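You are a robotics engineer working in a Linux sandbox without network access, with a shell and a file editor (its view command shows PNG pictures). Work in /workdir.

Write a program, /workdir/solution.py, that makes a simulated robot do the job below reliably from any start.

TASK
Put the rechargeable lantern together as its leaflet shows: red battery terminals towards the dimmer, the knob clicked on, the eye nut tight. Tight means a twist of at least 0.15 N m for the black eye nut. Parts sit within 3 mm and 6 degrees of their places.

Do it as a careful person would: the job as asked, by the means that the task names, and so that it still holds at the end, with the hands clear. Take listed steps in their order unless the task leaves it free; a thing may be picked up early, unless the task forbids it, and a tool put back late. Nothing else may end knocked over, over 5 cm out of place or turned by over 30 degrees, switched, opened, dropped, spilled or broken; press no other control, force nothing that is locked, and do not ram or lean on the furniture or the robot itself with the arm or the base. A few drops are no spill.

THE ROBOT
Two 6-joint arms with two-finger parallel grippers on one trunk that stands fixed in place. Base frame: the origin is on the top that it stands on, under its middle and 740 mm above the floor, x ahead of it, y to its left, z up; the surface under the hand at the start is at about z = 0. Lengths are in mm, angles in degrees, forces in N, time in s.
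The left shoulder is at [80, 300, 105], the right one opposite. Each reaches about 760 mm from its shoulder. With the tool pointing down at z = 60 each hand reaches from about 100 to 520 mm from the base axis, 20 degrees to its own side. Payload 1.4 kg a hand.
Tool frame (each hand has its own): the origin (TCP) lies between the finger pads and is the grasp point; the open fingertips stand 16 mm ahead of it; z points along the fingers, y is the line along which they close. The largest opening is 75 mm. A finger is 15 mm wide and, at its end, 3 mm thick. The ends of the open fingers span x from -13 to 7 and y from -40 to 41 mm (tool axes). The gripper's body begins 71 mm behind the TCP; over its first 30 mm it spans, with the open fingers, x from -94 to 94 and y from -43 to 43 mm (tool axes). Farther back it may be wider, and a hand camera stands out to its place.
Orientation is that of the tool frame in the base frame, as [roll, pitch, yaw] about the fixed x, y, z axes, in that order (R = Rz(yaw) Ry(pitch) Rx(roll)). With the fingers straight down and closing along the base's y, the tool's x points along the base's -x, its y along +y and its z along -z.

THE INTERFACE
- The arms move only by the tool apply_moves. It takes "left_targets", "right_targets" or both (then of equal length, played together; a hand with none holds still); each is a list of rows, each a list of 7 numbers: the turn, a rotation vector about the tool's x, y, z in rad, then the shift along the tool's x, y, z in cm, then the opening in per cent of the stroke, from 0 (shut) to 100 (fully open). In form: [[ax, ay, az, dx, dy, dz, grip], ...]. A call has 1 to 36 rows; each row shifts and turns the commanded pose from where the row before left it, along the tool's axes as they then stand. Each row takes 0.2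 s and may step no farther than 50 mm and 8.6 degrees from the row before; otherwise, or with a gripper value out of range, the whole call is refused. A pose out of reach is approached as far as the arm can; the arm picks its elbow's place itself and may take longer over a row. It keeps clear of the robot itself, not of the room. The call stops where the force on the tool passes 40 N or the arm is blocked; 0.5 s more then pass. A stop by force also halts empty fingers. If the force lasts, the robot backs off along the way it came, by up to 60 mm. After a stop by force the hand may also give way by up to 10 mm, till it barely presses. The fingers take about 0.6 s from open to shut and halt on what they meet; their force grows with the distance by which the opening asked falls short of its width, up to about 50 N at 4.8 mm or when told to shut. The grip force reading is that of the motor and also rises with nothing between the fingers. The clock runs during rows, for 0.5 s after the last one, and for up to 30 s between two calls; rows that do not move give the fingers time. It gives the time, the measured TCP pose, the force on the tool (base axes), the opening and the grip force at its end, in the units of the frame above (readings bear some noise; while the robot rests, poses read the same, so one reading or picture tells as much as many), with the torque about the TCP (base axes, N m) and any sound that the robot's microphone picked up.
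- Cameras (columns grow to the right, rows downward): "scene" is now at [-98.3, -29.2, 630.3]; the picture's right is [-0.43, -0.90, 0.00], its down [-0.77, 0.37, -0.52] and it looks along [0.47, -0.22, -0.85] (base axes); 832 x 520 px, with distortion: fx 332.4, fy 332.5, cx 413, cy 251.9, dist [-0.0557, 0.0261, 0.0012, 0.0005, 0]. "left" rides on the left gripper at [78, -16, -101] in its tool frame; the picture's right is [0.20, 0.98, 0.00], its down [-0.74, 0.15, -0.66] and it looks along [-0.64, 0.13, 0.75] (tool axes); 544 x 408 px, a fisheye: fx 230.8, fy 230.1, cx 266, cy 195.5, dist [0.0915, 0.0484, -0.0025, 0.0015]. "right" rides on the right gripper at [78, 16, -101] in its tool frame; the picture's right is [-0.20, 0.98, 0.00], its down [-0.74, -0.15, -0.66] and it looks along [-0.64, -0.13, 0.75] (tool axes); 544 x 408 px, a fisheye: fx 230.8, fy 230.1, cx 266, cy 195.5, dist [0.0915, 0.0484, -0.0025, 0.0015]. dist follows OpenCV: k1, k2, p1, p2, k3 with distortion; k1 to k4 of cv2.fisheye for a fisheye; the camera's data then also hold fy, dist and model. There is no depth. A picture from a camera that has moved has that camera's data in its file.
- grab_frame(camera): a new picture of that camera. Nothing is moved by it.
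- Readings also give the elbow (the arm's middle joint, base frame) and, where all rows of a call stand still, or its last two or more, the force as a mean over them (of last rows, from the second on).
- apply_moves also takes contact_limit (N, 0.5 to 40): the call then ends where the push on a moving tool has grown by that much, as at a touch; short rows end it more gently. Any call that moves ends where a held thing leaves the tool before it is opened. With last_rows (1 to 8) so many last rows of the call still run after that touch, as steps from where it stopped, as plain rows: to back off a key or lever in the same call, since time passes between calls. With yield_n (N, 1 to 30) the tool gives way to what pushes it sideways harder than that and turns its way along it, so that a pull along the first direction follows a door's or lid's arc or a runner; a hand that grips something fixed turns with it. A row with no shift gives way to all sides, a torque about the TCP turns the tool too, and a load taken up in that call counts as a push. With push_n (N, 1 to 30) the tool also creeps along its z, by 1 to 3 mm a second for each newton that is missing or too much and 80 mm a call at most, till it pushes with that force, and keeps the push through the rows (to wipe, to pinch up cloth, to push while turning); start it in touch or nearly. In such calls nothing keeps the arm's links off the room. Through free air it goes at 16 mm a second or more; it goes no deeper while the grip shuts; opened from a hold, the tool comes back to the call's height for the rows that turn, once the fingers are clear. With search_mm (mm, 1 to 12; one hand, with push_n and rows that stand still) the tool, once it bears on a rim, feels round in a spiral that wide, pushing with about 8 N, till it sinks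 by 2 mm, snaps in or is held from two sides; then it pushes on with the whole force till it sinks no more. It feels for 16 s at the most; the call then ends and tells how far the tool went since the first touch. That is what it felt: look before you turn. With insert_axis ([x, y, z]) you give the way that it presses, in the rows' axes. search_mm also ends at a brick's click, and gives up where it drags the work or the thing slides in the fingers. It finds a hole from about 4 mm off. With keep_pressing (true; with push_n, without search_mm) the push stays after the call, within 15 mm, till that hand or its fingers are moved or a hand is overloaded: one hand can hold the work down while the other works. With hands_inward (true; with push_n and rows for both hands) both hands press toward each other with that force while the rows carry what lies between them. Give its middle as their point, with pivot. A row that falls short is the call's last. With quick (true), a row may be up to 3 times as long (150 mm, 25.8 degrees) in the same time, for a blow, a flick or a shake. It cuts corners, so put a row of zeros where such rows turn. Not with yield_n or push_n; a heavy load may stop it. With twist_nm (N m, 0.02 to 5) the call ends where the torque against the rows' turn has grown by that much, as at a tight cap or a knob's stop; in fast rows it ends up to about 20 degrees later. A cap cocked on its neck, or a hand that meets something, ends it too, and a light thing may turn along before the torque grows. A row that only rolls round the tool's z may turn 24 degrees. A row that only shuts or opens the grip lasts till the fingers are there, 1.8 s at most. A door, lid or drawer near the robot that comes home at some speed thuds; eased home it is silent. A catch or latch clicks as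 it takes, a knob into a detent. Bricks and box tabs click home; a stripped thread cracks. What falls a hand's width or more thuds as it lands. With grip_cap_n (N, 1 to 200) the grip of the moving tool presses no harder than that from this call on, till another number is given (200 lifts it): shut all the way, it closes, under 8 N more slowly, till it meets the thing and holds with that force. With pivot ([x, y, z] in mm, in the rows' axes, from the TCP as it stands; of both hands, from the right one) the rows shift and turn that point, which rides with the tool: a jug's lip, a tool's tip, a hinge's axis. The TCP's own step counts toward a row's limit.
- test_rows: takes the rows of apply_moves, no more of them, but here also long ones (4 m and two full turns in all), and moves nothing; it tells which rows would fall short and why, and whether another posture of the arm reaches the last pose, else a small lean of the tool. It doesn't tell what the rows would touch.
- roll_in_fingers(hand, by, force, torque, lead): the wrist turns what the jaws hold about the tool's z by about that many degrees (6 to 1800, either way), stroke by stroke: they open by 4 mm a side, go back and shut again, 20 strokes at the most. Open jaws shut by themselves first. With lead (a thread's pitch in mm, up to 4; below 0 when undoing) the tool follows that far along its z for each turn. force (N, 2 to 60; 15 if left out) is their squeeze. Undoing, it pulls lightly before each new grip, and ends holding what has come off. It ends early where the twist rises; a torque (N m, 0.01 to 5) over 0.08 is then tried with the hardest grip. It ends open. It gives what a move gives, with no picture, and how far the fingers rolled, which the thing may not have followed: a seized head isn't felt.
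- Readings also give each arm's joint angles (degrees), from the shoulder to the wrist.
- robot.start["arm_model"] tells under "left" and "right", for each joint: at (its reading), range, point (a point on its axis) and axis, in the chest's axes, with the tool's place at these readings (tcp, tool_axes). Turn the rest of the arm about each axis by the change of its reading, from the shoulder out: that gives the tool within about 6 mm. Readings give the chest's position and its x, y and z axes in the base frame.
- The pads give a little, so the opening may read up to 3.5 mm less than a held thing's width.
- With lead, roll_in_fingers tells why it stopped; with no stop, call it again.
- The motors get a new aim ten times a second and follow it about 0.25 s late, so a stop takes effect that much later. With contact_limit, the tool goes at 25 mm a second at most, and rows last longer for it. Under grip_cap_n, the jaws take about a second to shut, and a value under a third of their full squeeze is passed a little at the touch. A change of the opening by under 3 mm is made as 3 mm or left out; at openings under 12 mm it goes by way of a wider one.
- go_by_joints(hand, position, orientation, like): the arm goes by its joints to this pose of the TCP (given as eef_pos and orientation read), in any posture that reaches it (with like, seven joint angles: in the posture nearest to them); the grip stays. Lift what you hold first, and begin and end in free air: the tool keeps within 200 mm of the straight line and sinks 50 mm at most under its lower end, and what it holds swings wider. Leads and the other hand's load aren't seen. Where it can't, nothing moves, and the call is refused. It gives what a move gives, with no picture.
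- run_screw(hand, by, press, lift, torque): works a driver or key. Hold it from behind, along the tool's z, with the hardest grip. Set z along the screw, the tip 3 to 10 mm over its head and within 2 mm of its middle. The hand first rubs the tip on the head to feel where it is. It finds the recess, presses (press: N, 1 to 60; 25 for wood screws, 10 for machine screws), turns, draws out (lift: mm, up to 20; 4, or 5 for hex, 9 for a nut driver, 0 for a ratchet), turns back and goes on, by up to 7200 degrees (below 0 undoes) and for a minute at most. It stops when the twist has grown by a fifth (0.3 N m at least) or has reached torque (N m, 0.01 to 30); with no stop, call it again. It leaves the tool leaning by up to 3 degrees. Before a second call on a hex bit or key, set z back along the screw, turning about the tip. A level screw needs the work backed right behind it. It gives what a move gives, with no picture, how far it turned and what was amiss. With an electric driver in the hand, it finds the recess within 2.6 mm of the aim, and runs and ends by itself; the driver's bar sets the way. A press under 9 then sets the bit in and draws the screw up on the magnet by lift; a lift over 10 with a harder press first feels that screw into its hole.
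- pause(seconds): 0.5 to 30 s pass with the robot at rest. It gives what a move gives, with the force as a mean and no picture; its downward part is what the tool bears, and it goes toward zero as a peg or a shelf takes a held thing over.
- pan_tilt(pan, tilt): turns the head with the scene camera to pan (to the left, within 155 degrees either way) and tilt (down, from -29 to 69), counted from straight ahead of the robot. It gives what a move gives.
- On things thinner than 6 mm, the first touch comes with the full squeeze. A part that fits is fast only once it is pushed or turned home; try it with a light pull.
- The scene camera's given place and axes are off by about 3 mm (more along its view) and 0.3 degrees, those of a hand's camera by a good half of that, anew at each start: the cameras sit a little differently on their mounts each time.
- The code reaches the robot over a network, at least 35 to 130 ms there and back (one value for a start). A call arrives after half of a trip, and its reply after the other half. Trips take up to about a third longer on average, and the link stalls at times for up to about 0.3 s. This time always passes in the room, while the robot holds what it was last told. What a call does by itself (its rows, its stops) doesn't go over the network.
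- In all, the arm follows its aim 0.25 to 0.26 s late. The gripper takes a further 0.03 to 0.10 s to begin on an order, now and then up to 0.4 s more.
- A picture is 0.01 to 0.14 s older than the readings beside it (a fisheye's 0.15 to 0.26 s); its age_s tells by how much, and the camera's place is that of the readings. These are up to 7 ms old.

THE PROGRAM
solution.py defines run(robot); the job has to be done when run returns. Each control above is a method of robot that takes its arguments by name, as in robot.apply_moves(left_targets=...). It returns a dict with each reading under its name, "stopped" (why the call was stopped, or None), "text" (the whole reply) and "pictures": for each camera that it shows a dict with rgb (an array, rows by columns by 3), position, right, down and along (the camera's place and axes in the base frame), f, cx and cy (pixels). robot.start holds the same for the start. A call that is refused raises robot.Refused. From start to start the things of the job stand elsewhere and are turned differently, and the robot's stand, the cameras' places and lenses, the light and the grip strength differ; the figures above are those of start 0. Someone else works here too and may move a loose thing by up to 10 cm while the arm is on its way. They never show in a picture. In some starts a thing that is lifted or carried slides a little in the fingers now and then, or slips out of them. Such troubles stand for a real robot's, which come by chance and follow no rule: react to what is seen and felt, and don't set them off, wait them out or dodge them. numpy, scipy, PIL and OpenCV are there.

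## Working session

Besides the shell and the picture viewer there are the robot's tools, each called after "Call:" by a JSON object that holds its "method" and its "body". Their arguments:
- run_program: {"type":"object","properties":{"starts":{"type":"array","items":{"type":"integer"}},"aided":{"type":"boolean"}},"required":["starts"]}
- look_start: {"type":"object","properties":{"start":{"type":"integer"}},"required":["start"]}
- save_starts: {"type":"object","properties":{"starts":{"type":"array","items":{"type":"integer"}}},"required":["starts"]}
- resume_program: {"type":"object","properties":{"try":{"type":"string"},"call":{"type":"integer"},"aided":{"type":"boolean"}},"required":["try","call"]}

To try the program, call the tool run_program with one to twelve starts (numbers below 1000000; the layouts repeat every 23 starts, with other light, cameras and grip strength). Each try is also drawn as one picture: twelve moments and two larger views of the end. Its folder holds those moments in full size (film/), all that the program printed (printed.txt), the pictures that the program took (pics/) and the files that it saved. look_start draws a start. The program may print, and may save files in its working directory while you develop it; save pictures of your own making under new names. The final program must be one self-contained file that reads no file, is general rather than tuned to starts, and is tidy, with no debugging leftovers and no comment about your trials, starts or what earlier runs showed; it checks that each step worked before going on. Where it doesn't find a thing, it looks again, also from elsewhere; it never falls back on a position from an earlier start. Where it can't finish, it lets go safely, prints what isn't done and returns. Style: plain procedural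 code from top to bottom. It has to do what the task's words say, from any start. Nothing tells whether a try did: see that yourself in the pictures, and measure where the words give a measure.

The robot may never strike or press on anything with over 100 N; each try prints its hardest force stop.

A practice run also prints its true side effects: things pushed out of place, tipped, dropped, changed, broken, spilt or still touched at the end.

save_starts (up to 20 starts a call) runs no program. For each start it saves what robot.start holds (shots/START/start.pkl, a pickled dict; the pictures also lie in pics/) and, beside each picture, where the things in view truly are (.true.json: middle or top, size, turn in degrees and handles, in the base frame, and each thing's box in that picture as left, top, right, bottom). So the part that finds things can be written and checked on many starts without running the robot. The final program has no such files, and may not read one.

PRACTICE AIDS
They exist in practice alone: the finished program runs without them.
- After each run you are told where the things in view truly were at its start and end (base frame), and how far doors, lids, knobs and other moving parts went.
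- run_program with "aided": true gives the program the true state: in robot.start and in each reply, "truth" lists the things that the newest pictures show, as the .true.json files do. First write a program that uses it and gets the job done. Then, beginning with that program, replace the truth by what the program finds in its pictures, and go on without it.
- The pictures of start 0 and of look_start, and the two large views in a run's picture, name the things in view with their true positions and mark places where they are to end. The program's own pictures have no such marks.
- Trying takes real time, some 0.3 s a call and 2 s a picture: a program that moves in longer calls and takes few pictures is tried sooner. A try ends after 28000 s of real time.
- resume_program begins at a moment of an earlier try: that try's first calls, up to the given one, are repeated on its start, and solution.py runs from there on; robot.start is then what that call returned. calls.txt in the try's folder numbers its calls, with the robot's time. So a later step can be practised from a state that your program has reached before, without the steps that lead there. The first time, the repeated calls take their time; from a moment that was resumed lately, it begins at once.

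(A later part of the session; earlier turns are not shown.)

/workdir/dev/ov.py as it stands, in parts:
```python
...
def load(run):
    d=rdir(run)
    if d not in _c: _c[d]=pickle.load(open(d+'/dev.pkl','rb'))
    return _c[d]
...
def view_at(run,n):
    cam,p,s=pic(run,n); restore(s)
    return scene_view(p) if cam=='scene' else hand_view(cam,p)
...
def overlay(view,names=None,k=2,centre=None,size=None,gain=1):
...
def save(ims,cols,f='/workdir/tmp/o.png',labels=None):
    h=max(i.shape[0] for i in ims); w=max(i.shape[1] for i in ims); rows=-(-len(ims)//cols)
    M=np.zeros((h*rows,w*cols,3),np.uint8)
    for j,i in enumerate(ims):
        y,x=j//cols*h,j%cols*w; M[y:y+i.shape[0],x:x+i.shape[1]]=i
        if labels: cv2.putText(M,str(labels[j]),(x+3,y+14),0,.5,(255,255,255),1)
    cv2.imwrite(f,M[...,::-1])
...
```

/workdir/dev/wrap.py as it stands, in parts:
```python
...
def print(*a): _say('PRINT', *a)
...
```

```bash
cd /workdir/dev; ./lg 20_56 0 135 | head -90; SKIP='XXXX' ./lg 20_56 85 125 | head -70
```

```text
[ 6] survey((base,first battery,second battery,dimmer,deck,knob),((0.4,base,<132.4,52.3,0.0,0>),(0.9,base,<190.3,-180.7,0.0,0>),(0.9,base,<191.1,-181.4,0.0,0>),(0.2,base,
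[ 16] -> () 
[ 16] place_base()
[ 25] sight(right,base) -> False m0.43 q0.24 s39 q0.26 s1 <195.7,-179.7,0.0,17>
[ 30] -> True errors [-0.04 -0.05 -0.05 -1.97 0.24 -0.64] [-0.71 0.34 2.57 -0.07 0.19 -0.01]
[ 30] plan_base()
[ 30] -> (right,(0,5,16),<340.0,-460.0,0.0,60>) 
[ 30] pick(right,base,(0,5,16))
[ 36] settle(right,<178.0,-233.4,160.4,176>,1.5) err [-0.62 0.42 0.19] [-0.2 0. 0.04]
[ 41] settle(right,<177.8,-232.8,135.5,177>,0.7) err [-0. 0.1 0.57] [-0.24 -0.18 0.55]
[ 42] refine(right,base,6) -> True q0.83 s2 <181.6,-233.0,0.0,17>
[ 43] set_gap(right,0){'grip_cap_n': 35} gap 5.0 force 30.5
[ 45] check_hold(right,base) -> True q0.82 s3 d[ 0.08 1.17 -0.04 0.7 0.43 -0.16] held [ 75.31 0.76 114. ] mid [ 178.14 -232.44 130.68] yaw 17 tilt 2.2 TRUE [169.0, -234.0
[ 45] put_down(right,base,<340.0,-460.0,0.0,60>)
[ 48] check_hold(right,base) -> True q0.88 s2 d[ 0.08 0.28 0.07 0.13 -0.09 -0.05] held [ 75.28 1.04 113.92] mid [ 340.14 -465.38 135.12] yaw 60 tilt 1.1 TRUE [333.0, -462
[ 51] settle(right,<335.3,-463.7,142.4,-140>,1.5) err [ 0.71 0.89 -0.16] [-0.2 -0.2 -0.06]
[ 52] release(right,base,None,<340.0,-460.0,0.0,60>,55)
[ 55] -> False 
[ 55] place_base()
[ 57] -> True errors [-0.4 -0.24 0.09 -1.83 0.23 -0.8 ] [-1.03 0.49 2.31 -0.1 0.11 -0.02]
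[ 57] plan_base()
[ 57] TRUTH [('tern base', [334.0, -454.0, 79.0], 60.0, 0, [0.0, 159.0])]
[ 59] -> True errors [-0.44 -0.3 0.18 -1.81 0.22 -0.84] [-1.2 0.45 2.17 -0.06 0.09 -0.02]
[ 59] plan_part(first battery,10)
[ 59] -> (right,(3,15,18),None) tilt 15
[ 59] pick(right,first battery,(3,15,18))
[ 66] settle(right,<262.9,-38.0,62.2,135>,1.5) err [2.55 1.27 2.23] [-0.5 -0.01 0.04]
[ 71] settle(right,<262.8,-37.8,37.2,135>,0.7) err [-1.07 -1.11 -2.07] [0.4 0.1 0.05]
[ 72] refine(right,first battery,6) -> True q0.85 s3 <259.6,-34.7,-0.0,-45>
[ 73] set_gap(right,0){'grip_cap_n': 35} gap 49.6 force 33.4
[ 75] check_hold(right,first battery) -> True q0.85 s2 d[-0.45 0.75 0.05 0.44 0.3 -0.15] held [-3.28 0.75 34.74] mid [257.37 -35.53 68.25] yaw -45 tilt 0.8 TRUE [249.0, -
[ 78] check_hold(right,first battery) -> True q0.87 s0 d[ 0.03 -0.07 0.18 0.01 0. -0.04] held [-3.27 0.68 34.56] mid [ 354.5 -430.68 69.89] yaw 60 tilt 0.8 TRUE [350.0, -
[ 79] -> 0.0 
[ 80] settle(right,<353.0,-428.8,52.5,-121>,1.5,[-3, 0, 34]) err [-0.85 -0.42 -1.15] [ 0.2 -0.23 -0.09]
[ 81] refine(right,first battery) -> True q0.94 s0 d[-0.04 -0.07 0.05 -0.09 0.07 -0.04] [-2.06 0.1 32.4 ]
[ 81] refine(right,base) -> True q0.86 s1 <339.3,-457.3,-0.0,59>
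[ 81] settle(right,<353.1,-428.8,51.5,-121>,0.8,[-3, 0, 34]) err [-0.4 -0.12 -0.28] [ 0.3 -0.25 -0.12]
[ 81] feel_in(right,first battery,<353.1,-428.8,38.5,-121>,10,False)
[ 85] -> <353.1,-428.8,38.5,-121> 
[ 86] -> 0.0 
[ 86] release(right,first battery,base,<26.0,3.0,4.5,0>,45)
[ 91] refine(right,first battery,5) -> True q0.88 s3 [26.13 2.82 4.16] tilt [-0.53 -0.07]
[ 91] -> True errors [-0.39 -0.21 0.16 -1.8 0.19 -0.78] [-1.2 0.3 1.99 -0.05 0. -0.01]
[ 91] TRUTH [('tern base', [334.0, -454.0, 79.0], 60.0, 0, [0.0, 159.0]), ('e battery', [45.0, 160.0, 17.0], 7.0, 0, [0.0, 35.0]), ('e battery', [344.0, -431.0, 22.0], 60
[ 96] sight(left,deck) -> False m0.84 q0.91 s87 q0.90 s77 q0.88 s86 <125.5,57.8,-0.0,-0>
[ 98] sight(left,deck) -> False m0.50 q0.88 s89 q0.88 s90 q0.88 s118 <125.5,57.8,-0.0,-0>
[ 100] sight(left,deck) -> False m0.79 q0.92 s95 q0.92 s94 q0.91 s113 <125.5,57.8,-0.0,-0>
[ 100] sight(left,knob) -> False m0.00 <108.3,248.0,-0.0,-2>
[ 105] -> True errors [-1.77 3.24 -1.92 1.35 -0.37 1.04] [ 0.04 -0.9 -1.13 0.51 0.14 -0. ]
[ 105] plan_part(second battery,10)
[ 105] -> (left,(3,11,0),<240.0,-40.0,0.0,110>) tilt -5
[ 105] pick(left,second battery,(3,11,0))
[ 110] !! left hand out of reach, approached as far as the arm can: row 4 (row 4: the arm would meet the robot's body; short by 7.0 mm and 0.0 degrees)
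[ 112] !! left hand out of reach, approached as far as the arm can: row 1 (row 1: the arm would meet the robot's body; short by 4.0 mm and 0.0 degrees)
[ 113] !! left hand out of reach, approached as far as the arm can: row 2 (row 2: the arm would meet the robot's body; short by 3.0 mm and 0.0 degrees)
[ 113] settle(left,<39.2,157.1,62.6,9>,1.5) err [ 0.01 0.24 12.25] [-0.39 0.79 0.14]
[ 115] !! left hand out of reach, approached as far as the arm can: row 2 (row 2: the arm would meet the robot's body; short by 4.0 mm and 0.0 degrees)
[ 118] settle(left,<40.4,158.4,37.6,9>,0.7) err [ 0.71 4.82 42.57] [ 2.18 1.56 -0.11]
[ 119] refine(left,second battery,6) -> True q0.86 s2 <41.7,158.8,0.0,9>
[ 120] TROUBLE in pick the fingers did not close on the second battery
[ 120] TROUBLE in place_part the fingers did not close on the second battery
[ 120] PRINT Trying again: the fingers did not close on the second battery.
[ 120] recover()
[ 127] !! left hand out of reach, approached as far as the arm can: row 1 (row 1: joint 4 at its end (1 is at the shoulder); short by 9.0 mm and 1.0 degrees)
[ 128] -> True errors [-1.51 0.39 -0.37 0.84 1.23 1.35] [-3.13 -0.56 -1.32 -0.08 0.89 -0.02]
[ 128] plan_part(second battery,10)
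[ 128] -> (left,(3,11,0),<240.0,-40.0,0.0,110>) tilt -5
[ 128] pick(left,second battery,(3,11,0))
[ 130] !! left hand out of reach, approached as far as the arm can: row 1 (row 1: joint 4 at its end (1 is at the shoulder); short by 26.0 mm and 4.0 degrees)
[ 132] !! left hand out of reach, approached as far as the arm can: row 1 (row 1: joint 4 at its end (1 is at the shoulder); short by 31.0 mm and 2.0 degrees)
[ 133] !! left hand out of reach, approached as far as the arm can: row 1 (row 1: joint 4 at its end (1 is at the shoulder); short by 32.0 mm and 1.0 degrees)
[ 134] !! left hand out of reach, approached as far as the arm can: row 1 (row 1: joint 4 at its end (1 is at the shoulder); short by 30.0 mm and 1.0 degrees)
[ 135] !! left hand out of reach, approached as far as the arm can: row 1 (row 1: joint 4 at its end (1 is at the shoulder); short by 30.0 mm and 1.0 degrees)
[ 135] settle(left,<41.3,158.5,62.6,9>,1.5) err [-10.59 -1.23 91.6 ] [2.73 3.91 2.02]
[ 85] glide(right,<353.1,-428.8,42.5,-121>,4){'free': False} err [0.76 0.27 0.86] [-0.03 -0.03 -0.03]
[ 85] sink(right,<353.1,-428.8,38.5,-121>,4,2.5) -> True h 4.9
[ 85] -> <353.1,-428.8,38.5,-121> 
[ 86] glide(right,<353.1,-428.8,36.0,-121>,4){'free': False} err [ 0.24 -1.06 2.9 ] [0.25 0.08 0.07]
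[ 86] sink(right,<353.1,-428.8,38.5,-121>,-2.5) -> False h 0.4
[ 86] -> 0.0 
[ 86] release(right,first battery,base,<26.0,3.0,4.5,0>,45)
[ 88] set_gap(right,56.1) gap 56.6 force 0.1
[ 89] examine(right,first battery)
[ 90] travel(right,[-4, 11, 93, 79, 102, -79]) miss [-0.17 -0.13 0.03 -0.17 0.48 0.27]
[ 90] look(right,first battery)
[ 91] sight(right,base) -> True m0.84 q0.95 s2 <339.3,-456.6,-0.0,59>
[ 91] refine(right,first battery,5) -> True q0.88 s3 [26.13 2.82 4.16] tilt [-0.53 -0.07]
[ 91] sight(right,column) -> True m0.88 q0.92 s7 <498.6,-420.9,-0.0,0>
[ 91] -> True 
[ 91] -> True errors [-0.39 -0.21 0.16 -1.8 0.19 -0.78] [-1.2 0.3 1.99 -0.05 0. -0.01]
[ 91] -> True 
[ 91] TRUTH [('tern base', [334.0, -454.0, 79.0], 60.0, 0, [0.0, 159.0]), ('e battery', [45.0, 160.0, 17.0], 7.0, 0, [0.0, 35.0]), ('e battery', [344.0, -431.0, 22.0], 60
[ 91] place_part(second battery)
[ 91] locate(second battery)
[ 91] park(right)
[ 93] travel(right,[-100, -15, 80, 80, 90, 0]) miss [-0.17 0.5 0.2 0.46 -0.16 -0.67]
[ 93] examine(left,second battery)
[ 95] travel(left,[82, -20, 118, 82, 90, 37]) miss [ 0.21 0.21 0.48 -0.05 0.02 -0.1 ]
[ 95] look(left,second battery)
[ 96] sight(left,second battery) -> True m0.80 q0.88 s16 <7.9,166.3,-0.0,6>
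[ 96] sight(left,deck) -> False m0.84 q0.91 s87 q0.90 s77 q0.88 s86 <125.5,57.8,-0.0,-0>
[ 96] sight(left,knob) -> True m0.88 q0.84 s36 q0.84 s2 <96.3,245.2,-0.0,-2>
[ 96] -> True 
[ 97] travel(left,[129, -22, 119, 83, 90, -51]) miss [ 0.21 0.65 -0.54 0.09 0.18 0.45]
[ 97] look(left,second battery)
[ 98] sight(left,second battery) -> True m0.58 q0.89 s98 q0.88 s14 <29.6,184.7,-0.0,7>
[ 98] sight(left,deck) -> False m0.50 q0.88 s89 q0.88 s90 q0.88 s118 <125.5,57.8,-0.0,-0>
[ 98] -> True 
[ 99] travel(left,[141, -17, 120, 86, 97, -38]) miss [ 0.3 -0.35 0.23 0.13 0.12 -0.26]
[ 99] look(left,second battery)
[ 100] sight(left,second battery) -> True m0.62 q0.91 s45 q0.90 s7 <39.3,187.3,-0.0,7>
[ 100] sight(left,deck) -> False m0.79 q0.92 s95 q0.92 s94 q0.91 s113 <125.5,57.8,-0.0,-0>
[ 100] sight(left,knob) -> False m0.00 <108.3,248.0,-0.0,-2>
[ 100] -> True 
[ 102] travel(left,[68, 2, 121, 80, 80, 21]) miss [-0.55 -0.34 0.25 0.05 0.03 -0.03]
[ 102] look(left,second battery)
[ 103] sight(left,second battery) -> True m0.71 q0.93 s61 q0.93 s34 <30.1,143.0,0.0,9>
[ 103] sight(left,deck) -> True m0.51 q0.82 s10 <121.0,50.3,-0.0,0>
[ 103] sight(left,dimmer) -> True m0.58 q0.54 s7 <86.3,-128.0,0.0,100>
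[ 103] sight(left,knob) -> True m0.88 q0.87 s28 <126.2,235.4,-0.0,-1>
[ 103] -> True 
[ 104] travel(left,[100, -27, 121, 85, 102, 85]) miss [ 0.13 -0.37 -0.86 0.28 0.09 -0.38]
[ 104] look(left,second battery)
[ 105] sight(left,second battery) -> True m0.74 q0.84 s31 q0.78 s6 <35.4,161.0,0.0,7>
[ 105] sight(left,knob) -> True m0.90 q0.85 s10 <127.1,237.3,-0.0,0>
[ 105] -> True 
[ 105] -> True errors [-1.77 3.24 -1.92 1.35 -0.37 1.04] [ 0.04 -0.9 -1.13 0.51 0.14 -0. ]
[ 105] plan_part(second battery,10)
[ 105] -> (left,(3,11,0),<240.0,-40.0,0.0,110>) tilt -5
[ 105] park(right)
[ 105] pick(left,second battery,(3,11,0))
[ 106] set_gap(left,63) gap 63.0 force 0.0
[ 108] travel(left,[111, -26, 131, 72, 86, -61]) miss [-0.89 0.86 0.56 0.37 -0.14 -0.37]
[ 108] look(left,second battery)
[ 109] sight(left,second battery) -> True m0.66 q0.84 s13 <36.5,156.8,0.0,8>
[ 109] sight(left,deck) -> True m0.86 q0.94 s27 q0.94 s26 <122.5,54.6,-0.0,-121>
[ 109] sight(left,dimmer) -> True m0.55 q0.80 s8 <86.2,-127.8,0.0,100>
[ 109] -> True 
[ 110] !! left hand out of reach, approached as far as the arm can: row 4 (row 4: the arm would meet the robot's body; short by 7.0 mm and 0.0 degrees)
[ 112] !! left hand out of reach, approached as far as the arm can: row 1 (row 1: the arm would meet the robot's body; short by 4.0 mm and 0.0 degrees)
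[ 113] !! left hand out of reach, approached as far as the arm can: row 2 (row 2: the arm would meet the robot's body; short by 3.0 mm and 0.0 degrees)
[ 113] settle(left,<39.2,157.1,62.6,9>,1.5) err [ 0.01 0.24 12.25] [-0.39 0.79 0.14]
[ 113] look(left,second battery)
[ 114] sight(left,second battery) -> True m0.69 q0.86 s8 <40.9,158.0,0.0,9>
```

```bash
cd /workdir/dev; for r in 20_65 20_66 20_48; do echo == $r; grep -E "PRINT|TROUBLE|!!|TRUTH" /workdir/runs/0${r%%_*}_start${r#*_}/log.txt | cut -c1-200 | head -42; done
```

```text
== 20_65
[  27] TRUTH [('tern base', [231.0, -74.0, 79.0], 91.0, 0, [0.0, 159.0])]
[  95]    TROUBLE in approach_seat the first battery cannot be seated as it is held
[  95]   TROUBLE in seat the first battery cannot be seated as it is held
[  95]  TROUBLE in place_part the first battery cannot be seated as it is held
[  95] PRINT Trying again: the first battery cannot be seated as it is held.
[ 156]    TROUBLE in approach_seat the first battery cannot be seated as it is held
[ 156]   TROUBLE in seat the first battery cannot be seated as it is held
[ 156]  TROUBLE in place_part the first battery cannot be seated as it is held
[ 156] PRINT Trying again: the first battery cannot be seated as it is held.
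[ 210] TRUTH [('tern base', [231.0, -74.0, 79.0], 91.0, 0, [0.0, 159.0]), ('e battery', [228.0, -48.0, 22.0], 91.0, 2, [4.0, 40.0]), ('e battery', [368.0, 632.0, 17.0], -77.0, 0, [0.0, 35.0])]
[ 333] TRUTH [('tern base', [231.0, -73.0, 79.0], 92.0, 0, [0.0, 159.0]), ('e battery', [227.0, -47.0, 22.0], 92.0, 2, [4.0, 40.0]), ('e battery', [229.0, -99.0, 24.0], 92.0, 3, [6.0, 42.0])]
[ 412] TRUTH [('tern base', [231.0, -73.0, 79.0], 92.0, 0, [0.0, 159.0]), ('er switch', [269.0, -72.0, 31.0], -88.0, 0, [4.0, 58.0])]
[ 466] TRUTH [('tern base', [231.0, -73.0, 79.0], 92.0, 0, [0.0, 159.0]), ('tern deck', [230.0, -73.0, 42.0], 92.0, 0, [24.0, 59.0])]
[ 505]   !! heard: snap
[ 519] TRUTH [('tern base', [231.0, -73.0, 79.0], 92.0, 0, [0.0, 159.0]), ('mmer knob', [268.0, -72.0, 57.0], 115.0, 0, [49.0, 64.0])]
[ 528]   !! left hand out of reach, approached as far as the arm can: row 4 (row 4: the arm would meet the robot's body; short by 4.0 mm and 0.0 degrees)
[ 529]   !! left hand out of reach, approached as far as the arm can: row 1 (row 1: the arm would meet the robot's body; short by 5.0 mm and 1.0 degrees)
[ 530]   !! left hand out of reach, approached as far as the arm can: row 1 (row 1: the arm would meet the robot's body; short by 4.0 mm and 1.0 degrees)
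[ 531]   !! left hand out of reach, approached as far as the arm can: row 2 (row 2: the arm would meet the robot's body; short by 4.0 mm and 0.0 degrees)
[ 533]   TROUBLE in pick the fingers did not close on the reflector
[ 533]  TROUBLE in place_part the fingers did not close on the reflector
[ 533] PRINT Trying again: the fingers did not close on the reflector.
[ 551]   !! left hand out of reach, approached as far as the arm can: row 3 (row 3: the arm would meet the robot's body; short by 3.0 mm and 0.0 degrees)
[ 552]   !! left hand out of reach, approached as far as the arm can: row 1 (row 1: the arm would meet the robot's body; short by 10.0 mm and 1.0 degrees)
[ 553]   !! left hand out of reach, approached as far as the arm can: row 1 (row 1: the arm would meet the robot's body; short by 9.0 mm and 1.0 degrees)
[ 555]   TROUBLE in pick the fingers did not close on the reflector
[ 555]  TROUBLE in place_part the fingers did not close on the reflector
[ 555] PRINT Trying again: the fingers did not close on the reflector.
[ 572]   !! left hand out of reach, approached as far as the arm can: row 6 (row 6: the arm would meet the robot's body; short by 8.0 mm and 1.0 degrees)
[ 577]   TROUBLE in pick the fingers did not close on the reflector
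[ 577]  TROUBLE in place_part the fingers did not close on the reflector
[ 577] PRINT Trying again: the fingers did not close on the reflector.
[ 599]   TROUBLE in pick the fingers did not close on the reflector
[ 599]  TROUBLE in place_part the fingers did not close on the reflector
[ 599] PRINT Trying again: the fingers did not close on the reflector.
[ 621]   TROUBLE in pick the fingers did not close on the reflector
[ 621]  TROUBLE in place_part the fingers did not close on the reflector
[ 621] PRINT Trying again: the fingers did not close on the reflector.
[ 643]   TROUBLE in pick the fingers did not close on the reflector
[ 643]  TROUBLE in place_part the fingers did not close on the reflector
[ 643] PRINT Trying again: the fingers did not close on the reflector.
[ 665]   TROUBLE in pick the fingers did not close on the reflector
== 20_66
[  57] TRUTH [('tern base', [298.0, -361.0, 79.0], -71.0, 0, [0.0, 159.0])]
[ 140] TRUTH [('tern base', [298.0, -361.0, 79.0], -71.0, 0, [0.0, 159.0]), ('e battery', [233.0, -247.0, 17.0], -47.0, 0, [0.0, 35.0]), ('e battery', [310.0, -385.0, 24.0], -70.0, 1, [6.0, 42.0])]
[ 173] TRUTH [('tern base', [298.0, -361.0, 79.0], -71.0, 0, [0.0, 159.0]), ('e battery', [292.0, -336.0, 24.0], -71.0, 0, [6.0, 41.0]), ('e battery', [310.0, -385.0, 24.0], -70.0, 1, [6.0, 42.0])]
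[ 180]   !! left hand out of reach, approached as far as the arm can: row 22 (row 22: the arm would meet the other arm; short by 12.0 mm and 1.0 degrees)
[ 182]   !! left hand out of reach, approached as far as the arm can: row 1 (row 1: the arm would meet the other arm; short by 22.0 mm and 2.0 degrees)
[ 183]   !! left hand out of reach, approached as far as the arm can: row 1 (row 1: the arm would meet the other arm; short by 32.0 mm and 2.0 degrees)
[ 184]   !! left hand out of reach, approached as far as the arm can: row 1 (row 1: the arm would meet the other arm; short by 27.0 mm and 2.0 degrees)
[ 185]   !! left hand out of reach, approached as far as the arm can: row 1 (row 1: the arm would meet the other arm; short by 31.0 mm and 2.0 degrees)
[ 187]   !! left hand out of reach, approached as far as the arm can: row 1 (row 1: the arm would meet the other arm; short by 30.0 mm and 2.0 degrees)
[ 188]   !! left hand out of reach, approached as far as the arm can: row 1 (row 1: the arm would meet the other arm; short by 33.0 mm and 1.0 degrees)
[ 189]   !! left hand out of reach, approached as far as the arm can: row 1 (row 1: the arm would meet the other arm; short by 31.0 mm and 1.0 degrees)
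[ 190]   !! left hand out of reach, approached as far as the arm can: row 1 (row 1: the arm would meet the other arm; short by 28.0 mm and 1.0 degrees)
[ 192]   TROUBLE in pick the fingers did not close on the dimmer
[ 192]  TROUBLE in place_part the fingers did not close on the dimmer
[ 192] PRINT Trying again: the fingers did not close on the dimmer.
[ 196]  !! left hand out of reach, approached as far as the arm can: row 1 (row 1: the arm would meet the other arm; short by 27.0 mm and 1.0 degrees)
[ 199]    !! left hand out of reach, approached as far as the arm can: row 7 (row 7: the arm would meet the other arm; short by 7.0 mm and 1.0 degrees)
[ 206]   TROUBLE in travel the robot refused a move: row 12 steps farther than a row can; nothing moved
[ 206]   TROUBLE in pick the robot refused a move: row 12 steps farther than a row can; nothing moved
[ 206]  TROUBLE in place_part the robot refused a move: row 12 steps farther than a row can; nothing moved
[ 206] PRINT Trying again: the robot refused a move: row 12 steps farther than a row can; nothing moved.
[ 210]  !! left hand out of reach, approached as far as the arm can: row 11 (row 11: the arm would meet the other arm; short by 32.0 mm and 5.0 degrees)
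[ 213]    !! left hand out of reach, approached as far as the arm can: row 1 (row 1: the arm would meet the other arm; short by 35.0 mm and 7.0 degrees)
[ 214]    !! left hand out of reach, approached as far as the arm can: row 16 (row 16: joint 4 at its end (1 is at the shoulder); short by 15.0 mm and 3.0 degrees)
[ 222]   !! left hand out of reach, approached as far as the arm can: row 2 (row 2: joint 4 at its end (1 is at the shoulder); short by 8.0 mm and 4.0 degrees)
[ 225]    !! left hand out of reach, approached as far as the arm can: row 26 (row 26: joint 4 at its end (1 is at the shoulder); short by 17.0 mm and 2.0 degrees)
[ 226]    !! left hand out of reach, approached as far as the arm can: row 1 (row 1: joint 4 at its end (1 is at the shoulder); short by 12.0 mm and 2.0 degrees)
[ 230]   !! left hand out of reach, approached as far as the arm can: row 10 (row 10: the arm would meet the robot's body; short by 14.0 mm and 3.0 degrees)
[ 256]    !! left hand out of reach, approached as far as the arm can: row 3 (row 3: the arm would meet the other arm; short by 22.0 mm and 5.0 degrees)
[ 297] TRUTH [('tern base', [298.0, -361.0, 79.0], -71.0, 0, [0.0, 159.0]), ('er switch', [262.0, -374.0, 31.0], 110.0, 0, [4.0, 58.0])]
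[ 353] TRUTH [('tern base', [298.0, -361.0, 79.0], -71.0, 0, [0.0, 159.0]), ('tern deck', [298.0, -362.0, 42.0], -72.0, 0, [24.0, 59.0])]
[ 356]    !! left hand out of reach, approached as far as the arm can: row 14 (row 14: joint 4 at its end (1 is at the shoulder); short by 11.0 mm and 1.0 degrees)
[ 358]    !! left hand out of reach, approached as far as the arm can: row 1 (row 1: joint 4 at its end (1 is at the shoulder); short by 31.0 mm and 6.0 degrees)
[ 360]    !! left hand out of reach, approached as far as the arm can: row 1 (row 1: joint 4 at its end (1 is at the shoulder); short by 21.0 mm and 7.0 degrees)
[ 363]    !! left hand out of reach, approached as far as the arm can: row 1 (row 1: joint 4 at its end (1 is at the shoulder); short by 6.0 mm and 2.0 degrees)
[ 367]     !! left hand out of reach, approached as far as the arm can: row 2 (row 2: joint 4 at its end (1 is at the shoulder); short by 32.0 mm and 5.0 degrees)
[ 396]     TROUBLE in travel no free way for the left hand
[ 396]     TROUBLE in travel no free way for the left hand
[ 396]     TROUBLE in travel no free way for the left hand
[ 396]     TROUBLE in travel no free way for the left hand
[ 406]     TROUBLE in travel no free way for the left hand
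[ 406]     TROUBLE in travel no free way for the left hand
== 20_48
[  28] TRUTH [('tern base', [381.0, -195.0, 79.0], -139.0, 0, [0.0, 159.0])]
[  47]    TROUBLE in approach_seat the first battery cannot be seated as it is held
[  47]   TROUBLE in seat the first battery cannot be seated as it is held
[  47]  TROUBLE in place_part the first battery cannot be seated as it is held
[  47] PRINT Trying again: the first battery cannot be seated as it is held.
[ 101] TRUTH [('tern base', [381.0, -195.0, 79.0], -138.0, 0, [0.0, 159.0]), ('e battery', [486.0, -279.0, 17.0], 77.0, 0, [0.0, 35.0]), ('e battery', [364.0, -214.0, 23.0], -138.0, 1, [5.0, 40.0])]
[ 164] TRUTH [('tern base', [381.0, -195.0, 79.0], -138.0, 0, [0.0, 159.0]), ('e battery', [402.0, -180.0, 24.0], -138.0, 0, [7.0, 41.0]), ('e battery', [364.0, -214.0, 23.0], -137.0, 1, [5.0, 40.0])]
[ 206] TRUTH [('tern base', [381.0, -195.0, 79.0], -138.0, 0, [0.0, 159.0]), ('er switch', [356.0, -166.0, 31.0], -138.0, 0, [4.0, 58.0])]
[ 341] TRUTH [('tern base', [382.0, -196.0, 79.0], -139.0, 0, [0.0, 159.0]), ('tern deck', [382.0, -197.0, 42.0], -131.0, 0, [24.0, 59.0])]
[ 379]   !! heard: snap
[ 385] TRUTH [('tern base', [382.0, -196.0, 79.0], -138.0, 0, [0.0, 159.0]), ('mmer knob', [356.0, -169.0, 56.0], -6.0, 0, [48.0, 63.0])]
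[ 401]    TROUBLE in approach_seat the reflector cannot be seated as it is held
[ 401]   TROUBLE in seat the reflector cannot be seated as it is held
[ 401]  TROUBLE in place_part the reflector cannot be seated as it is held
[ 401] PRINT Trying again: the reflector cannot be seated as it is held.
[ 429]    TROUBLE in approach_seat the reflector cannot be seated as it is held
[ 429]   TROUBLE in seat the reflector cannot be seated as it is held
[ 429]  TROUBLE in place_part the reflector cannot be seated as it is held
[ 429] PRINT Trying again: the reflector cannot be seated as it is held.
[ 459]    TROUBLE in approach_seat the reflector cannot be seated as it is held
[ 459]   TROUBLE in seat the reflector cannot be seated as it is held
[ 459]  TROUBLE in place_part the reflector cannot be seated as it is held
[ 459] PRINT Trying again: the reflector cannot be seated as it is held.
[ 486]    TROUBLE in approach_seat the reflector cannot be seated as it is held
[ 486]   TROUBLE in seat the reflector cannot be seated as it is held
[ 486]  TROUBLE in place_part the reflector cannot be seated as it is held
[ 486] PRINT Trying again: the reflector cannot be seated as it is held.
[ 555] TRUTH [('tern base', [382.0, -196.0, 79.0], -138.0, 0, [0.0, 159.0]), ('ctor ring', [382.0, -197.0, 54.0], 39.0, 0, [47.0, 60.0])]
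[ 604] TRUTH [('tern base', [382.0, -196.0, 79.0], -138.0, 0, [0.0, 159.0]), ('mp column', [382.0, -196.0, 91.0], 98.0, 0, [59.0, 123.0])]
[ 645] TRUTH [('tern base', [382.0, -196.0, 79.0], -138.0, 0, [0.0, 159.0]), ('ear globe', [381.0, -196.0, 89.0], 50.0, 0, [47.0, 131.0])]
[ 694] TRUTH [('tern base', [382.0, -196.0, 79.0], -138.0, 0, [0.0, 159.0]), ('tern hood', [382.0, -196.0, 139.0], 63.0, 0, [125.0, 152.0])]
[ 998] TRUTH [('tern base', [381.0, -202.0, 79.0], -144.0, 0, [0.0, 159.0]), ('k eye nut', [381.0, -202.0, 167.0], -100.0, 0, [152.0, 183.0])]
[ 998] PRINT The lantern is together.
```

```bash
cd /workdir/dev; ls /workdir/runs/020_start48 | head -20; cat /workdir/runs/020_start48/printed.txt | tail -30 | cut -c1-400; SKIP='^XXX|travel\(|look\(|park' ./lg 20_48 206 345 | cut -c1-150 | awk 'NR<=400' | grep -v -E "glide" | head -120
```

```text
calls.txt
dev.pkl
film
film.png
log.txt
pics
printed.txt
solution.py
placed 10 cpu 52 real 2698
[ 206] sight(right,base) -> True m0.66 q0.83 s10 <379.3,-199.5,0.1,-139>
[ 206] refine(right,dimmer,5) -> True q0.88 s1 [ -0.09 -37.72 4.57] tilt [-0.11 0.14]
[ 206] refine(right,first battery) -> True q0.69 s1 [25.98 3.18 4.58] tilt [-0.23 0.5 ]
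[ 206] refine(right,second battery) -> True q0.77 s0 [-26.91 3.23 5.12] tilt [0.75 0.13]
[ 206] -> True 
[ 206] -> True errors [-0.75 0.23 0.18 0.68 -0.65 -4.3 ] [ 0.15 -0.92 -1.53 -0.08 -0.1 -0.05]
[ 206] -> True 
[ 206] TRUTH [('tern base', [381.0, -195.0, 79.0], -138.0, 0, [0.0, 159.0]), ('er switch', [356.0, -166.0, 31.0], -138.0, 0, [4.0, 58.0])]
[ 206] place_part(deck)
[ 206] locate(deck)
[ 208] examine(left,deck)
[ 211] sight(left,deck) -> True m0.99 q0.91 s2 q0.91 s2 <280.9,177.8,0.0,-22>
[ 211] -> True 
[ 213] sight(left,deck) -> True m1.00 q0.93 s3 q0.92 s2 <281.6,179.8,0.0,-23>
[ 213] -> True 
[ 215] sight(left,deck) -> True m0.99 q0.90 s3 q0.90 s2 <285.8,179.9,0.0,-22>
[ 215] sight(left,knob) -> True m0.70 q0.83 s1 <124.5,51.1,0.0,-0>
[ 215] -> True 
[ 217] sight(left,deck) -> True m0.98 q0.98 s2 <284.5,177.1,0.0,-24>
[ 217] sight(left,knob) -> True m0.51 q0.61 s1 <124.7,51.0,0.0,-0>
[ 217] -> True 
[ 219] sight(left,deck) -> True m0.99 q0.98 s5 <284.2,176.0,0.0,-24>
[ 219] -> True 
[ 219] -> True errors [ 1.73 -0.1 -0.01 -1.93 0.54 -1.14] [-2.07 -0.98 -0.64 -0.03 -0.15 0.03]
[ 219] plan_part(deck,10)
[ 219] -> (left,(0,1,23),None) tilt -55
[ 219] pick(left,deck,(0,1,23))
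[ 220] set_gap(left,40) gap 40.0 force 0.1
[ 222] sight(left,deck) -> True m1.00 q0.91 s2 q0.86 s0 <284.2,173.9,0.0,-28>
[ 222] -> True 
[ 223] settle(left,<277.7,171.3,65.3,-158>,1.5) err [1. 0.21 0.7 ] [-0.05 -0.17 -0.44]
[ 224] sight(left,deck) -> True m0.98 q0.92 s3 <284.4,174.6,0.0,-28>
[ 224] -> True 
[ 228] settle(left,<277.9,172.0,40.3,-158>,0.7) err [-0.93 -1.07 -0.8 ] [0.04 0.3 0.34]
[ 229] refine(left,deck,6) -> True q0.91 s1 <284.3,174.5,0.0,-29>
[ 230] set_gap(left,0){'grip_cap_n': 35} gap 27.0 force 32.0
[ 232] check_hold(left,deck) -> True q0.86 s2 d[ 0.08 -1.02 0.21 -0.15 -0.14 -0.23] held [25.64 -0.92 28.7 ] mid [283.99 175.43 69.5 ] yaw -29 tilt 0.
[ 232] -> True 
[ 232] seat(left,deck)
[ 232] approach_seat(left,deck)
[ 234] check_hold(left,deck) -> True q0.91 s1 d[-0.1 -0.22 0.02 -0.03 0.07 -0.52] held [25.76 -0.99 28.5 ] mid [330.65 -96.93 177.99] yaw -139 tilt 1.
[ 235] sight(left,base) -> True m0.53 q0.54 s4 <379.8,-201.0,0.1,-139>
[ 235] refine(left,first battery) -> True q0.52 s0 [25.98 3.19 4.6 ] tilt [-0.21 0.48]
[ 235] refine(left,second battery) -> True q0.61 s4 [-26.82 3.21 5.32] tilt [0.77 0.16]
[ 235] refine(left,dimmer) -> True q0.76 s1 [ -0.01 -37.73 4.8 ] tilt [-0.07 0.17]
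[ 235] -> True 
[ 236] -> 0.0 
[ 240] settle(left,<380.6,-193.2,178.1,91>,1.5,[26, -1, 28]) err [-0.17 -2.31 3.84] [-0.14 -0.65 0.36]
[ 241] refine(left,deck) -> True q0.93 s1 d[-0.06 -0.08 0.01 -0. 0.04 -0.26] [27.94 -0.11 28.87]
[ 241] refine(left,base) -> True q0.62 s1 <379.9,-201.2,0.1,-139>
[ 245] settle(left,<380.6,-193.3,177.1,91>,0.8,[26, -1, 28]) err [ 0.92 -1.14 2.52] [-0.33 -0.55 0.34]
[ 246] sink(left,<380.6,-193.3,61.1,91>,116){'slack': 5} -> True h 118.5
[ 246] feel_in(left,deck,<380.6,-193.3,61.1,91>,113,False)
[ 248] sink(left,<380.6,-193.3,61.1,91>,107,2.5) -> False h 118.8
[ 304] sink(left,<382.7,-194.3,61.1,91>,107,2.5) -> True h 101.6
[ 304] -> <382.7,-194.3,61.1,91> 
[ 315] sink(left,<382.7,-194.3,61.1,91>,16){'slack': 5} -> True h 18.1
[ 315] feel_in(left,deck,<382.7,-194.3,61.1,91>,13,True)
[ 317] sink(left,<382.7,-194.3,61.1,91>,7,2.5) -> False h 17.0
[ 335] sink(left,<382.3,-194.3,61.1,94>,7,2.5) -> True h 6.9
[ 335] -> <382.3,-194.3,61.1,94> 
[ 336] sink(left,<382.3,-194.3,61.1,94>,-2.5) -> False h 5.0
[ 336] -> 0.0 
[ 336] release(left,deck,base,<0.0,0.0,24.0,0>,139.5)
[ 338] set_gap(left,33.2) gap 32.9 force 0.0
[ 339] examine(left,deck)
[ 341] sight(left,base) -> True m0.84 q0.86 s3 <380.0,-201.4,0.1,-139>
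[ 341] refine(left,deck,5) -> True q0.92 s1 [-0.13 -0.01 23.65] tilt [-0.25 -0.19]
[ 341] sight(left,globe) -> True m0.77 q0.78 s2 <572.1,-153.1,-0.0,-0>
[ 341] sight(left,reflector) -> False m0.23 <406.0,-323.6,0.1,-0>
[ 341] -> True 
[ 341] -> True errors [ 1.24 -0.07 0.26 -1.88 0.64 -0.86] [-2.04 -0.97 -1.4 -0.04 -0.22 0.03]
[ 341] -> True 
[ 341] TRUTH [('tern base', [382.0, -196.0, 79.0], -139.0, 0, [0.0, 159.0]), ('tern deck', [382.0, -197.0, 42.0], -131.0, 0, [24.0, 59.0])]
[ 341] place_part(knob)
[ 341] locate(knob)
[ 341] examine(left,knob)
[ 343] sight(left,knob) -> True m0.97 q0.79 s2 <126.5,50.9,0.0,-0>
[ 343] -> True 
[ 343] -> True errors [ 1.26 0.01 0.18 -1.9 0.62 -0.86] [-1.86 -1.1 -1.35 -0.04 -0.18 0.03]
[ 343] plan_part(knob,10)
[ 343] -> (right,(0,11,15),None) tilt -5
[ 345] pick(right,knob,(0,11,15))
```

```bash
cd /workdir/dev; grep -E "check_hold\(left,deck|TRUTH" /workdir/runs/020_start48/log.txt | cut -c1-260 | sed -n 4,8p; cat > /tmp/a.py <<'E'
import sys; sys.path.insert(0,'/workdir/dev')
from ov import *
d=load('20_48'); last=None
for n,k,kw,c in d['calls']:
    t=c.get('truth')
    if t and n>205:
        s=[(x['name'][-9:],x['centre'],x['yaw'],x['tilt']) for x in t if any(w in x['name'] for w in ('deck','switch','base','knob'))]
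        if s!=last and (n<400 or n>990): print(n,s)
        last=s
E
python3 /tmp/a.py | cut -c1-250 | head -50; python3 - <<'E'
import json,glob
f=sorted(glob.glob('/workdir/shots/23/pics/*scene.true.json'))[0]
for t in json.load(open(f)) if isinstance(json.load(open(f)),list) else json.load(open(f)).get('things',[]): print(t)
E
```

```text
[ 206] TRUTH [('tern base', [381.0, -195.0, 79.0], -138.0, 0, [0.0, 159.0]), ('er switch', [356.0, -166.0, 31.0], -138.0, 0, [4.0, 58.0])]
[ 232]   check_hold(left,deck) -> True q0.86 s2 d[ 0.08 -1.02  0.21 -0.15 -0.14 -0.23] held [25.64 -0.92 28.7 ] mid [283.99 175.43  69.5 ] yaw -29 tilt 0.3 TRUE [279.0, 182.0, 69.0] -22.0 0
[ 234]    check_hold(left,deck) -> True q0.91 s1 d[-0.1  -0.22  0.02 -0.03  0.07 -0.52] held [25.76 -0.99 28.5 ] mid [330.65 -96.93 177.99] yaw -139 tilt 1.1 TRUE [332.0, -90.0, 175.0] -132.0 2
[ 341] TRUTH [('tern base', [382.0, -196.0, 79.0], -139.0, 0, [0.0, 159.0]), ('tern deck', [382.0, -197.0, 42.0], -131.0, 0, [24.0, 59.0])]
[ 385] TRUTH [('tern base', [382.0, -196.0, 79.0], -138.0, 0, [0.0, 159.0]), ('mmer knob', [356.0, -169.0, 56.0], -6.0, 0, [48.0, 63.0])]
206 [('tern base', [381.0, -195.0, 79.0], -138.0, 0), ('er switch', [356.0, -166.0, 31.0], -138.0, 0), ('tern deck', [280.0, 182.0, 18.0], -22.0, 0), ('mmer knob', [127.0, 51.0, 8.0], -148.0, 0)]
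230 [('tern base', [381.0, -195.0, 79.0], -138.0, 0), ('er switch', [356.0, -166.0, 31.0], -138.0, 0), ('tern deck', [280.0, 181.0, 18.0], -22.0, 0), ('mmer knob', [127.0, 51.0, 8.0], -148.0, 0)]
231 [('tern base', [381.0, -195.0, 79.0], -138.0, 0), ('er switch', [356.0, -166.0, 31.0], -138.0, 0), ('tern deck', [279.0, 182.0, 69.0], -22.0, 0), ('mmer knob', [127.0, 51.0, 8.0], -148.0, 0)]
233 [('tern base', [381.0, -195.0, 79.0], -138.0, 0), ('er switch', [356.0, -166.0, 31.0], -138.0, 0), ('tern deck', [332.0, -90.0, 175.0], -132.0, 2), ('mmer knob', [127.0, 51.0, 8.0], -148.0, 0)]
236 [('tern base', [381.0, -195.0, 79.0], -138.0, 0), ('er switch', [356.0, -166.0, 31.0], -138.0, 0), ('tern deck', [380.0, -195.0, 177.0], -133.0, 1), ('mmer knob', [127.0, 51.0, 8.0], -148.0, 0)]
237 [('tern base', [381.0, -195.0, 79.0], -138.0, 0), ('er switch', [356.0, -166.0, 31.0], -138.0, 0), ('tern deck', [382.0, -195.0, 150.0], -132.0, 2), ('mmer knob', [127.0, 51.0, 8.0], -148.0, 0)]
238 [('tern base', [381.0, -195.0, 79.0], -138.0, 0), ('er switch', [356.0, -166.0, 31.0], -138.0, 0), ('tern deck', [381.0, -195.0, 150.0], -132.0, 1), ('mmer knob', [127.0, 51.0, 8.0], -148.0, 0)]
239 [('tern base', [381.0, -195.0, 79.0], -138.0, 0), ('er switch', [356.0, -166.0, 31.0], -138.0, 0), ('tern deck', [381.0, -195.0, 151.0], -133.0, 1), ('mmer knob', [127.0, 51.0, 8.0], -148.0, 0)]
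240 [('tern base', [381.0, -195.0, 79.0], -138.0, 0), ('er switch', [356.0, -166.0, 31.0], -138.0, 0), ('tern deck', [383.0, -198.0, 158.0], -133.0, 0), ('mmer knob', [127.0, 51.0, 8.0], -148.0, 0)]
241 [('tern base', [381.0, -195.0, 79.0], -138.0, 0), ('er switch', [356.0, -166.0, 31.0], -138.0, 0), ('tern deck', [383.0, -198.0, 159.0], -133.0, 0), ('mmer knob', [127.0, 51.0, 8.0], -148.0, 0)]
242 [('tern base', [381.0, -195.0, 79.0], -138.0, 0), ('er switch', [356.0, -166.0, 31.0], -138.0, 0), ('tern deck', [384.0, -199.0, 159.0], -132.0, 1), ('mmer knob', [127.0, 51.0, 8.0], -148.0, 0)]
243 [('tern base', [381.0, -195.0, 79.0], -138.0, 0), ('er switch', [356.0, -166.0, 31.0], -138.0, 0), ('tern deck', [383.0, -197.0, 156.0], -132.0, 0), ('mmer knob', [127.0, 51.0, 8.0], -148.0, 0)]
244 [('tern base', [381.0, -195.0, 79.0], -138.0, 0), ('er switch', [356.0, -166.0, 31.0], -138.0, 0), ('tern deck', [382.0, -197.0, 156.0], -132.0, 0), ('mmer knob', [127.0, 51.0, 8.0], -148.0, 0)]
245 [('tern base', [381.0, -195.0, 79.0], -138.0, 0), ('er switch', [356.0, -166.0, 31.0], -138.0, 0), ('tern deck', [383.0, -198.0, 156.0], -132.0, 0), ('mmer knob', [127.0, 51.0, 8.0], -148.0, 0)]
247 [('tern base', [381.0, -195.0, 79.0], -138.0, 0), ('er switch', [356.0, -166.0, 31.0], -138.0, 0), ('tern deck', [382.0, -198.0, 156.0], -132.0, 0), ('mmer knob', [127.0, 51.0, 8.0], -148.0, 0)]
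248 [('tern base', [381.0, -195.0, 79.0], -138.0, 0), ('er switch', [356.0, -166.0, 31.0], -138.0, 0), ('tern deck', [384.0, -200.0, 156.0], -133.0, 1), ('mmer knob', [127.0, 51.0, 8.0], -148.0, 0)]
249 [('tern base', [381.0, -195.0, 79.0], -138.0, 0), ('er switch', [356.0, -166.0, 31.0], -138.0, 0), ('tern deck', [381.0, -196.0, 157.0], -133.0, 1), ('mmer knob', [127.0, 51.0, 8.0], -148.0, 0)]
250 [('tern base', [381.0, -195.0, 79.0], -138.0, 0), ('er switch', [356.0, -166.0, 31.0], -138.0, 0), ('tern deck', [383.0, -198.0, 156.0], -132.0, 1), ('mmer knob', [127.0, 51.0, 8.0], -148.0, 0)]
251 [('tern base', [381.0, -195.0, 79.0], -138.0, 0), ('er switch', [356.0, -166.0, 31.0], -138.0, 0), ('tern deck', [382.0, -197.0, 156.0], -132.0, 1), ('mmer knob', [127.0, 51.0, 8.0], -148.0, 0)]
252 [('tern base', [381.0, -195.0, 79.0], -138.0, 0), ('er switch', [356.0, -166.0, 31.0], -138.0, 0), ('tern deck', [383.0, -198.0, 156.0], -132.0, 0), ('mmer knob', [127.0, 51.0, 8.0], -148.0, 0)]
253 [('tern base', [381.0, -195.0, 79.0], -138.0, 0), ('er switch', [356.0, -166.0, 31.0], -138.0, 0), ('tern deck', [382.0, -197.0, 156.0], -132.0, 1), ('mmer knob', [127.0, 51.0, 8.0], -148.0, 0)]
254 [('tern base', [381.0, -195.0, 79.0], -138.0, 0), ('er switch', [356.0, -166.0, 31.0], -138.0, 0), ('tern deck', [384.0, -200.0, 156.0], -132.0, 1), ('mmer knob', [127.0, 51.0, 8.0], -148.0, 0)]
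255 [('tern base', [381.0, -195.0, 79.0], -138.0, 0), ('er switch', [356.0, -166.0, 31.0], -138.0, 0), ('tern deck', [381.0, -196.0, 160.0], -132.0, 1), ('mmer knob', [127.0, 51.0, 8.0], -148.0, 0)]
256 [('tern base', [381.0, -195.0, 79.0], -138.0, 0), ('er switch', [356.0, -166.0, 31.0], -138.0, 0), ('tern deck', [383.0, -200.0, 156.0], -133.0, 1), ('mmer knob', [127.0, 51.0, 8.0], -148.0, 0)]
257 [('tern base', [381.0, -195.0, 79.0], -138.0, 0), ('er switch', [356.0, -166.0, 31.0], -138.0, 0), ('tern deck', [382.0, -197.0, 156.0], -132.0, 1), ('mmer knob', [127.0, 51.0, 8.0], -148.0, 0)]
258 [('tern base', [381.0, -195.0, 79.0], -138.0, 0), ('er switch', [356.0, -166.0, 31.0], -138.0, 0), ('tern deck', [381.0, -197.0, 156.0], -132.0, 1), ('mmer knob', [127.0, 51.0, 8.0], -148.0, 0)]
259 [('tern base', [381.0, -195.0, 79.0], -138.0, 0), ('er switch', [356.0, -166.0, 31.0], -138.0, 0), ('tern deck', [382.0, -197.0, 158.0], -132.0, 1), ('mmer knob', [127.0, 51.0, 8.0], -148.0, 0)]
260 [('tern base', [381.0, -195.0, 79.0], -138.0, 0), ('er switch', [356.0, -166.0, 31.0], -138.0, 0), ('tern deck', [383.0, -199.0, 156.0], -132.0, 1), ('mmer knob', [127.0, 51.0, 8.0], -148.0, 0)]
261 [('tern base', [381.0, -195.0, 79.0], -138.0, 0), ('er switch', [356.0, -166.0, 31.0], -138.0, 0), ('tern deck', [382.0, -197.0, 156.0], -132.0, 1), ('mmer knob', [127.0, 51.0, 8.0], -148.0, 0)]
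262 [('tern base', [381.0, -195.0, 79.0], -138.0, 0), ('er switch', [356.0, -167.0, 31.0], -138.0, 0), ('tern deck', [381.0, -197.0, 156.0], -132.0, 1), ('mmer knob', [127.0, 51.0, 8.0], -148.0, 0)]
263 [('tern base', [381.0, -195.0, 79.0], -138.0, 0), ('er switch', [356.0, -167.0, 31.0], -138.0, 0), ('tern deck', [382.0, -197.0, 157.0], -132.0, 1), ('mmer knob', [127.0, 51.0, 8.0], -148.0, 0)]
264 [('tern base', [381.0, -195.0, 79.0], -138.0, 0), ('er switch', [356.0, -167.0, 31.0], -138.0, 0), ('tern deck', [384.0, -200.0, 156.0], -132.0, 1), ('mmer knob', [127.0, 51.0, 8.0], -148.0, 0)]
265 [('tern base', [381.0, -195.0, 79.0], -138.0, 0), ('er switch', [356.0, -167.0, 31.0], -138.0, 0), ('tern deck', [381.0, -198.0, 157.0], -133.0, 1), ('mmer knob', [127.0, 51.0, 8.0], -148.0, 0)]
266 [('tern base', [381.0, -195.0, 79.0], -138.0, 0), ('er switch', [356.0, -167.0, 31.0], -138.0, 0), ('tern deck', [383.0, -200.0, 156.0], -133.0, 1), ('mmer knob', [127.0, 51.0, 8.0], -148.0, 0)]
267 [('tern base', [381.0, -195.0, 79.0], -138.0, 0), ('er switch', [356.0, -167.0, 31.0], -138.0, 0), ('tern deck', [382.0, -199.0, 156.0], -133.0, 1), ('mmer knob', [127.0, 51.0, 8.0], -148.0, 0)]
269 [('tern base', [381.0, -195.0, 79.0], -138.0, 0), ('er switch', [356.0, -167.0, 31.0], -138.0, 0), ('tern deck', [381.0, -198.0, 158.0], -133.0, 1), ('mmer knob', [127.0, 51.0, 8.0], -148.0, 0)]
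270 [('tern base', [381.0, -195.0, 79.0], -138.0, 0), ('er switch', [356.0, -167.0, 31.0], -138.0, 0), ('tern deck', [383.0, -200.0, 156.0], -133.0, 1), ('mmer knob', [127.0, 51.0, 8.0], -148.0, 0)]
271 [('tern base', [381.0, -195.0, 79.0], -138.0, 0), ('er switch', [356.0, -167.0, 31.0], -138.0, 0), ('tern deck', [381.0, -197.0, 156.0], -133.0, 1), ('mmer knob', [127.0, 51.0, 8.0], -148.0, 0)]
272 [('tern base', [381.0, -195.0, 79.0], -138.0, 0), ('er switch', [356.0, -167.0, 31.0], -138.0, 0), ('tern deck', [382.0, -199.0, 156.0], -133.0, 1), ('mmer knob', [127.0, 51.0, 8.0], -148.0, 0)]
273 [('tern base', [381.0, -195.0, 79.0], -138.0, 0), ('er switch', [356.0, -167.0, 31.0], -138.0, 0), ('tern deck', [380.0, -196.0, 157.0], -133.0, 1), ('mmer knob', [127.0, 51.0, 8.0], -148.0, 0)]
274 [('tern base', [381.0, -195.0, 79.0], -138.0, 0), ('er switch', [356.0, -167.0, 31.0], -138.0, 0), ('tern deck', [380.0, -196.0, 158.0], -133.0, 1), ('mmer knob', [127.0, 51.0, 8.0], -148.0, 0)]
275 [('tern base', [381.0, -195.0, 79.0], -138.0, 0), ('er switch', [356.0, -167.0, 31.0], -138.0, 0), ('tern deck', [382.0, -198.0, 156.0], -133.0, 2), ('mmer knob', [127.0, 51.0, 8.0], -148.0, 0)]
276 [('tern base', [381.0, -195.0, 79.0], -138.0, 0), ('er switch', [356.0, -167.0, 31.0], -138.0, 0), ('tern deck', [385.0, -201.0, 156.0], -133.0, 1), ('mmer knob', [127.0, 51.0, 8.0], -148.0, 0)]
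277 [('tern base', [381.0, -195.0, 79.0], -138.0, 0), ('er switch', [356.0, -167.0, 31.0], -138.0, 0), ('tern deck', [382.0, -198.0, 156.0], -133.0, 1), ('mmer knob', [127.0, 51.0, 8.0], -148.0, 0)]
278 [('tern base', [381.0, -195.0, 79.0], -138.0, 0), ('er switch', [356.0, -167.0, 31.0], -138.0, 0), ('tern deck', [383.0, -199.0, 156.0], -133.0, 1), ('mmer knob', [127.0, 51.0, 8.0], -148.0, 0)]
279 [('tern base', [381.0, -195.0, 79.0], -138.0, 0), ('er switch', [356.0, -167.0, 31.0], -138.0, 0), ('tern deck', [382.0, -198.0, 157.0], -132.0, 1), ('mmer knob', [127.0, 51.0, 8.0], -148.0, 0)]
280 [('tern base', [381.0, -195.0, 79.0], -138.0, 0), ('er switch', [356.0, -167.0, 31.0], -138.0, 0), ('tern deck', [384.0, -200.0, 156.0], -132.0, 1), ('mmer knob', [127.0, 51.0, 8.0], -148.0, 0)]
281 [('tern base', [381.0, -195.0, 79.0], -138.0, 0), ('er switch', [356.0, -167.0, 31.0], -138.0, 0), ('tern deck', [382.0, -198.0, 156.0], -133.0, 1), ('mmer knob', [127.0, 51.0, 8.0], -148.0, 0)]
282 [('tern base', [381.0, -195.0, 79.0], -138.0, 0), ('er switch', [356.0, -167.0, 31.0], -138.0, 0), ('tern deck', [383.0, -199.0, 156.0], -133.0, 1), ('mmer knob', [127.0, 51.0, 8.0], -148.0, 0)]
283 [('tern base', [381.0, -195.0, 79.0], -138.0, 0), ('er switch', [356.0, -167.0, 31.0], -138.0, 0), ('tern deck', [381.0, -197.0, 156.0], -133.0, 1), ('mmer knob', [127.0, 51.0, 8.0], -148.0, 0)]Traceback (most recent call last):
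  File "<stdin>", line 2, in <module>
IndexError: list index out of range
```

```bash
cd /workdir/dev; cat > /tmp/a.py <<'E'
import sys; sys.path.insert(0,'/workdir/dev')
from ov import *
ims=[]
for n in (213,222,229,232,241,341):
    v=view_at('20_48',n); ims.append(overlay(v,['deck'],3,'deck',165,1.3))
save(ims,3,labels=(213,222,229,232,241,341))
E
python3 /tmp/a.py
```

```text
(no output)
```

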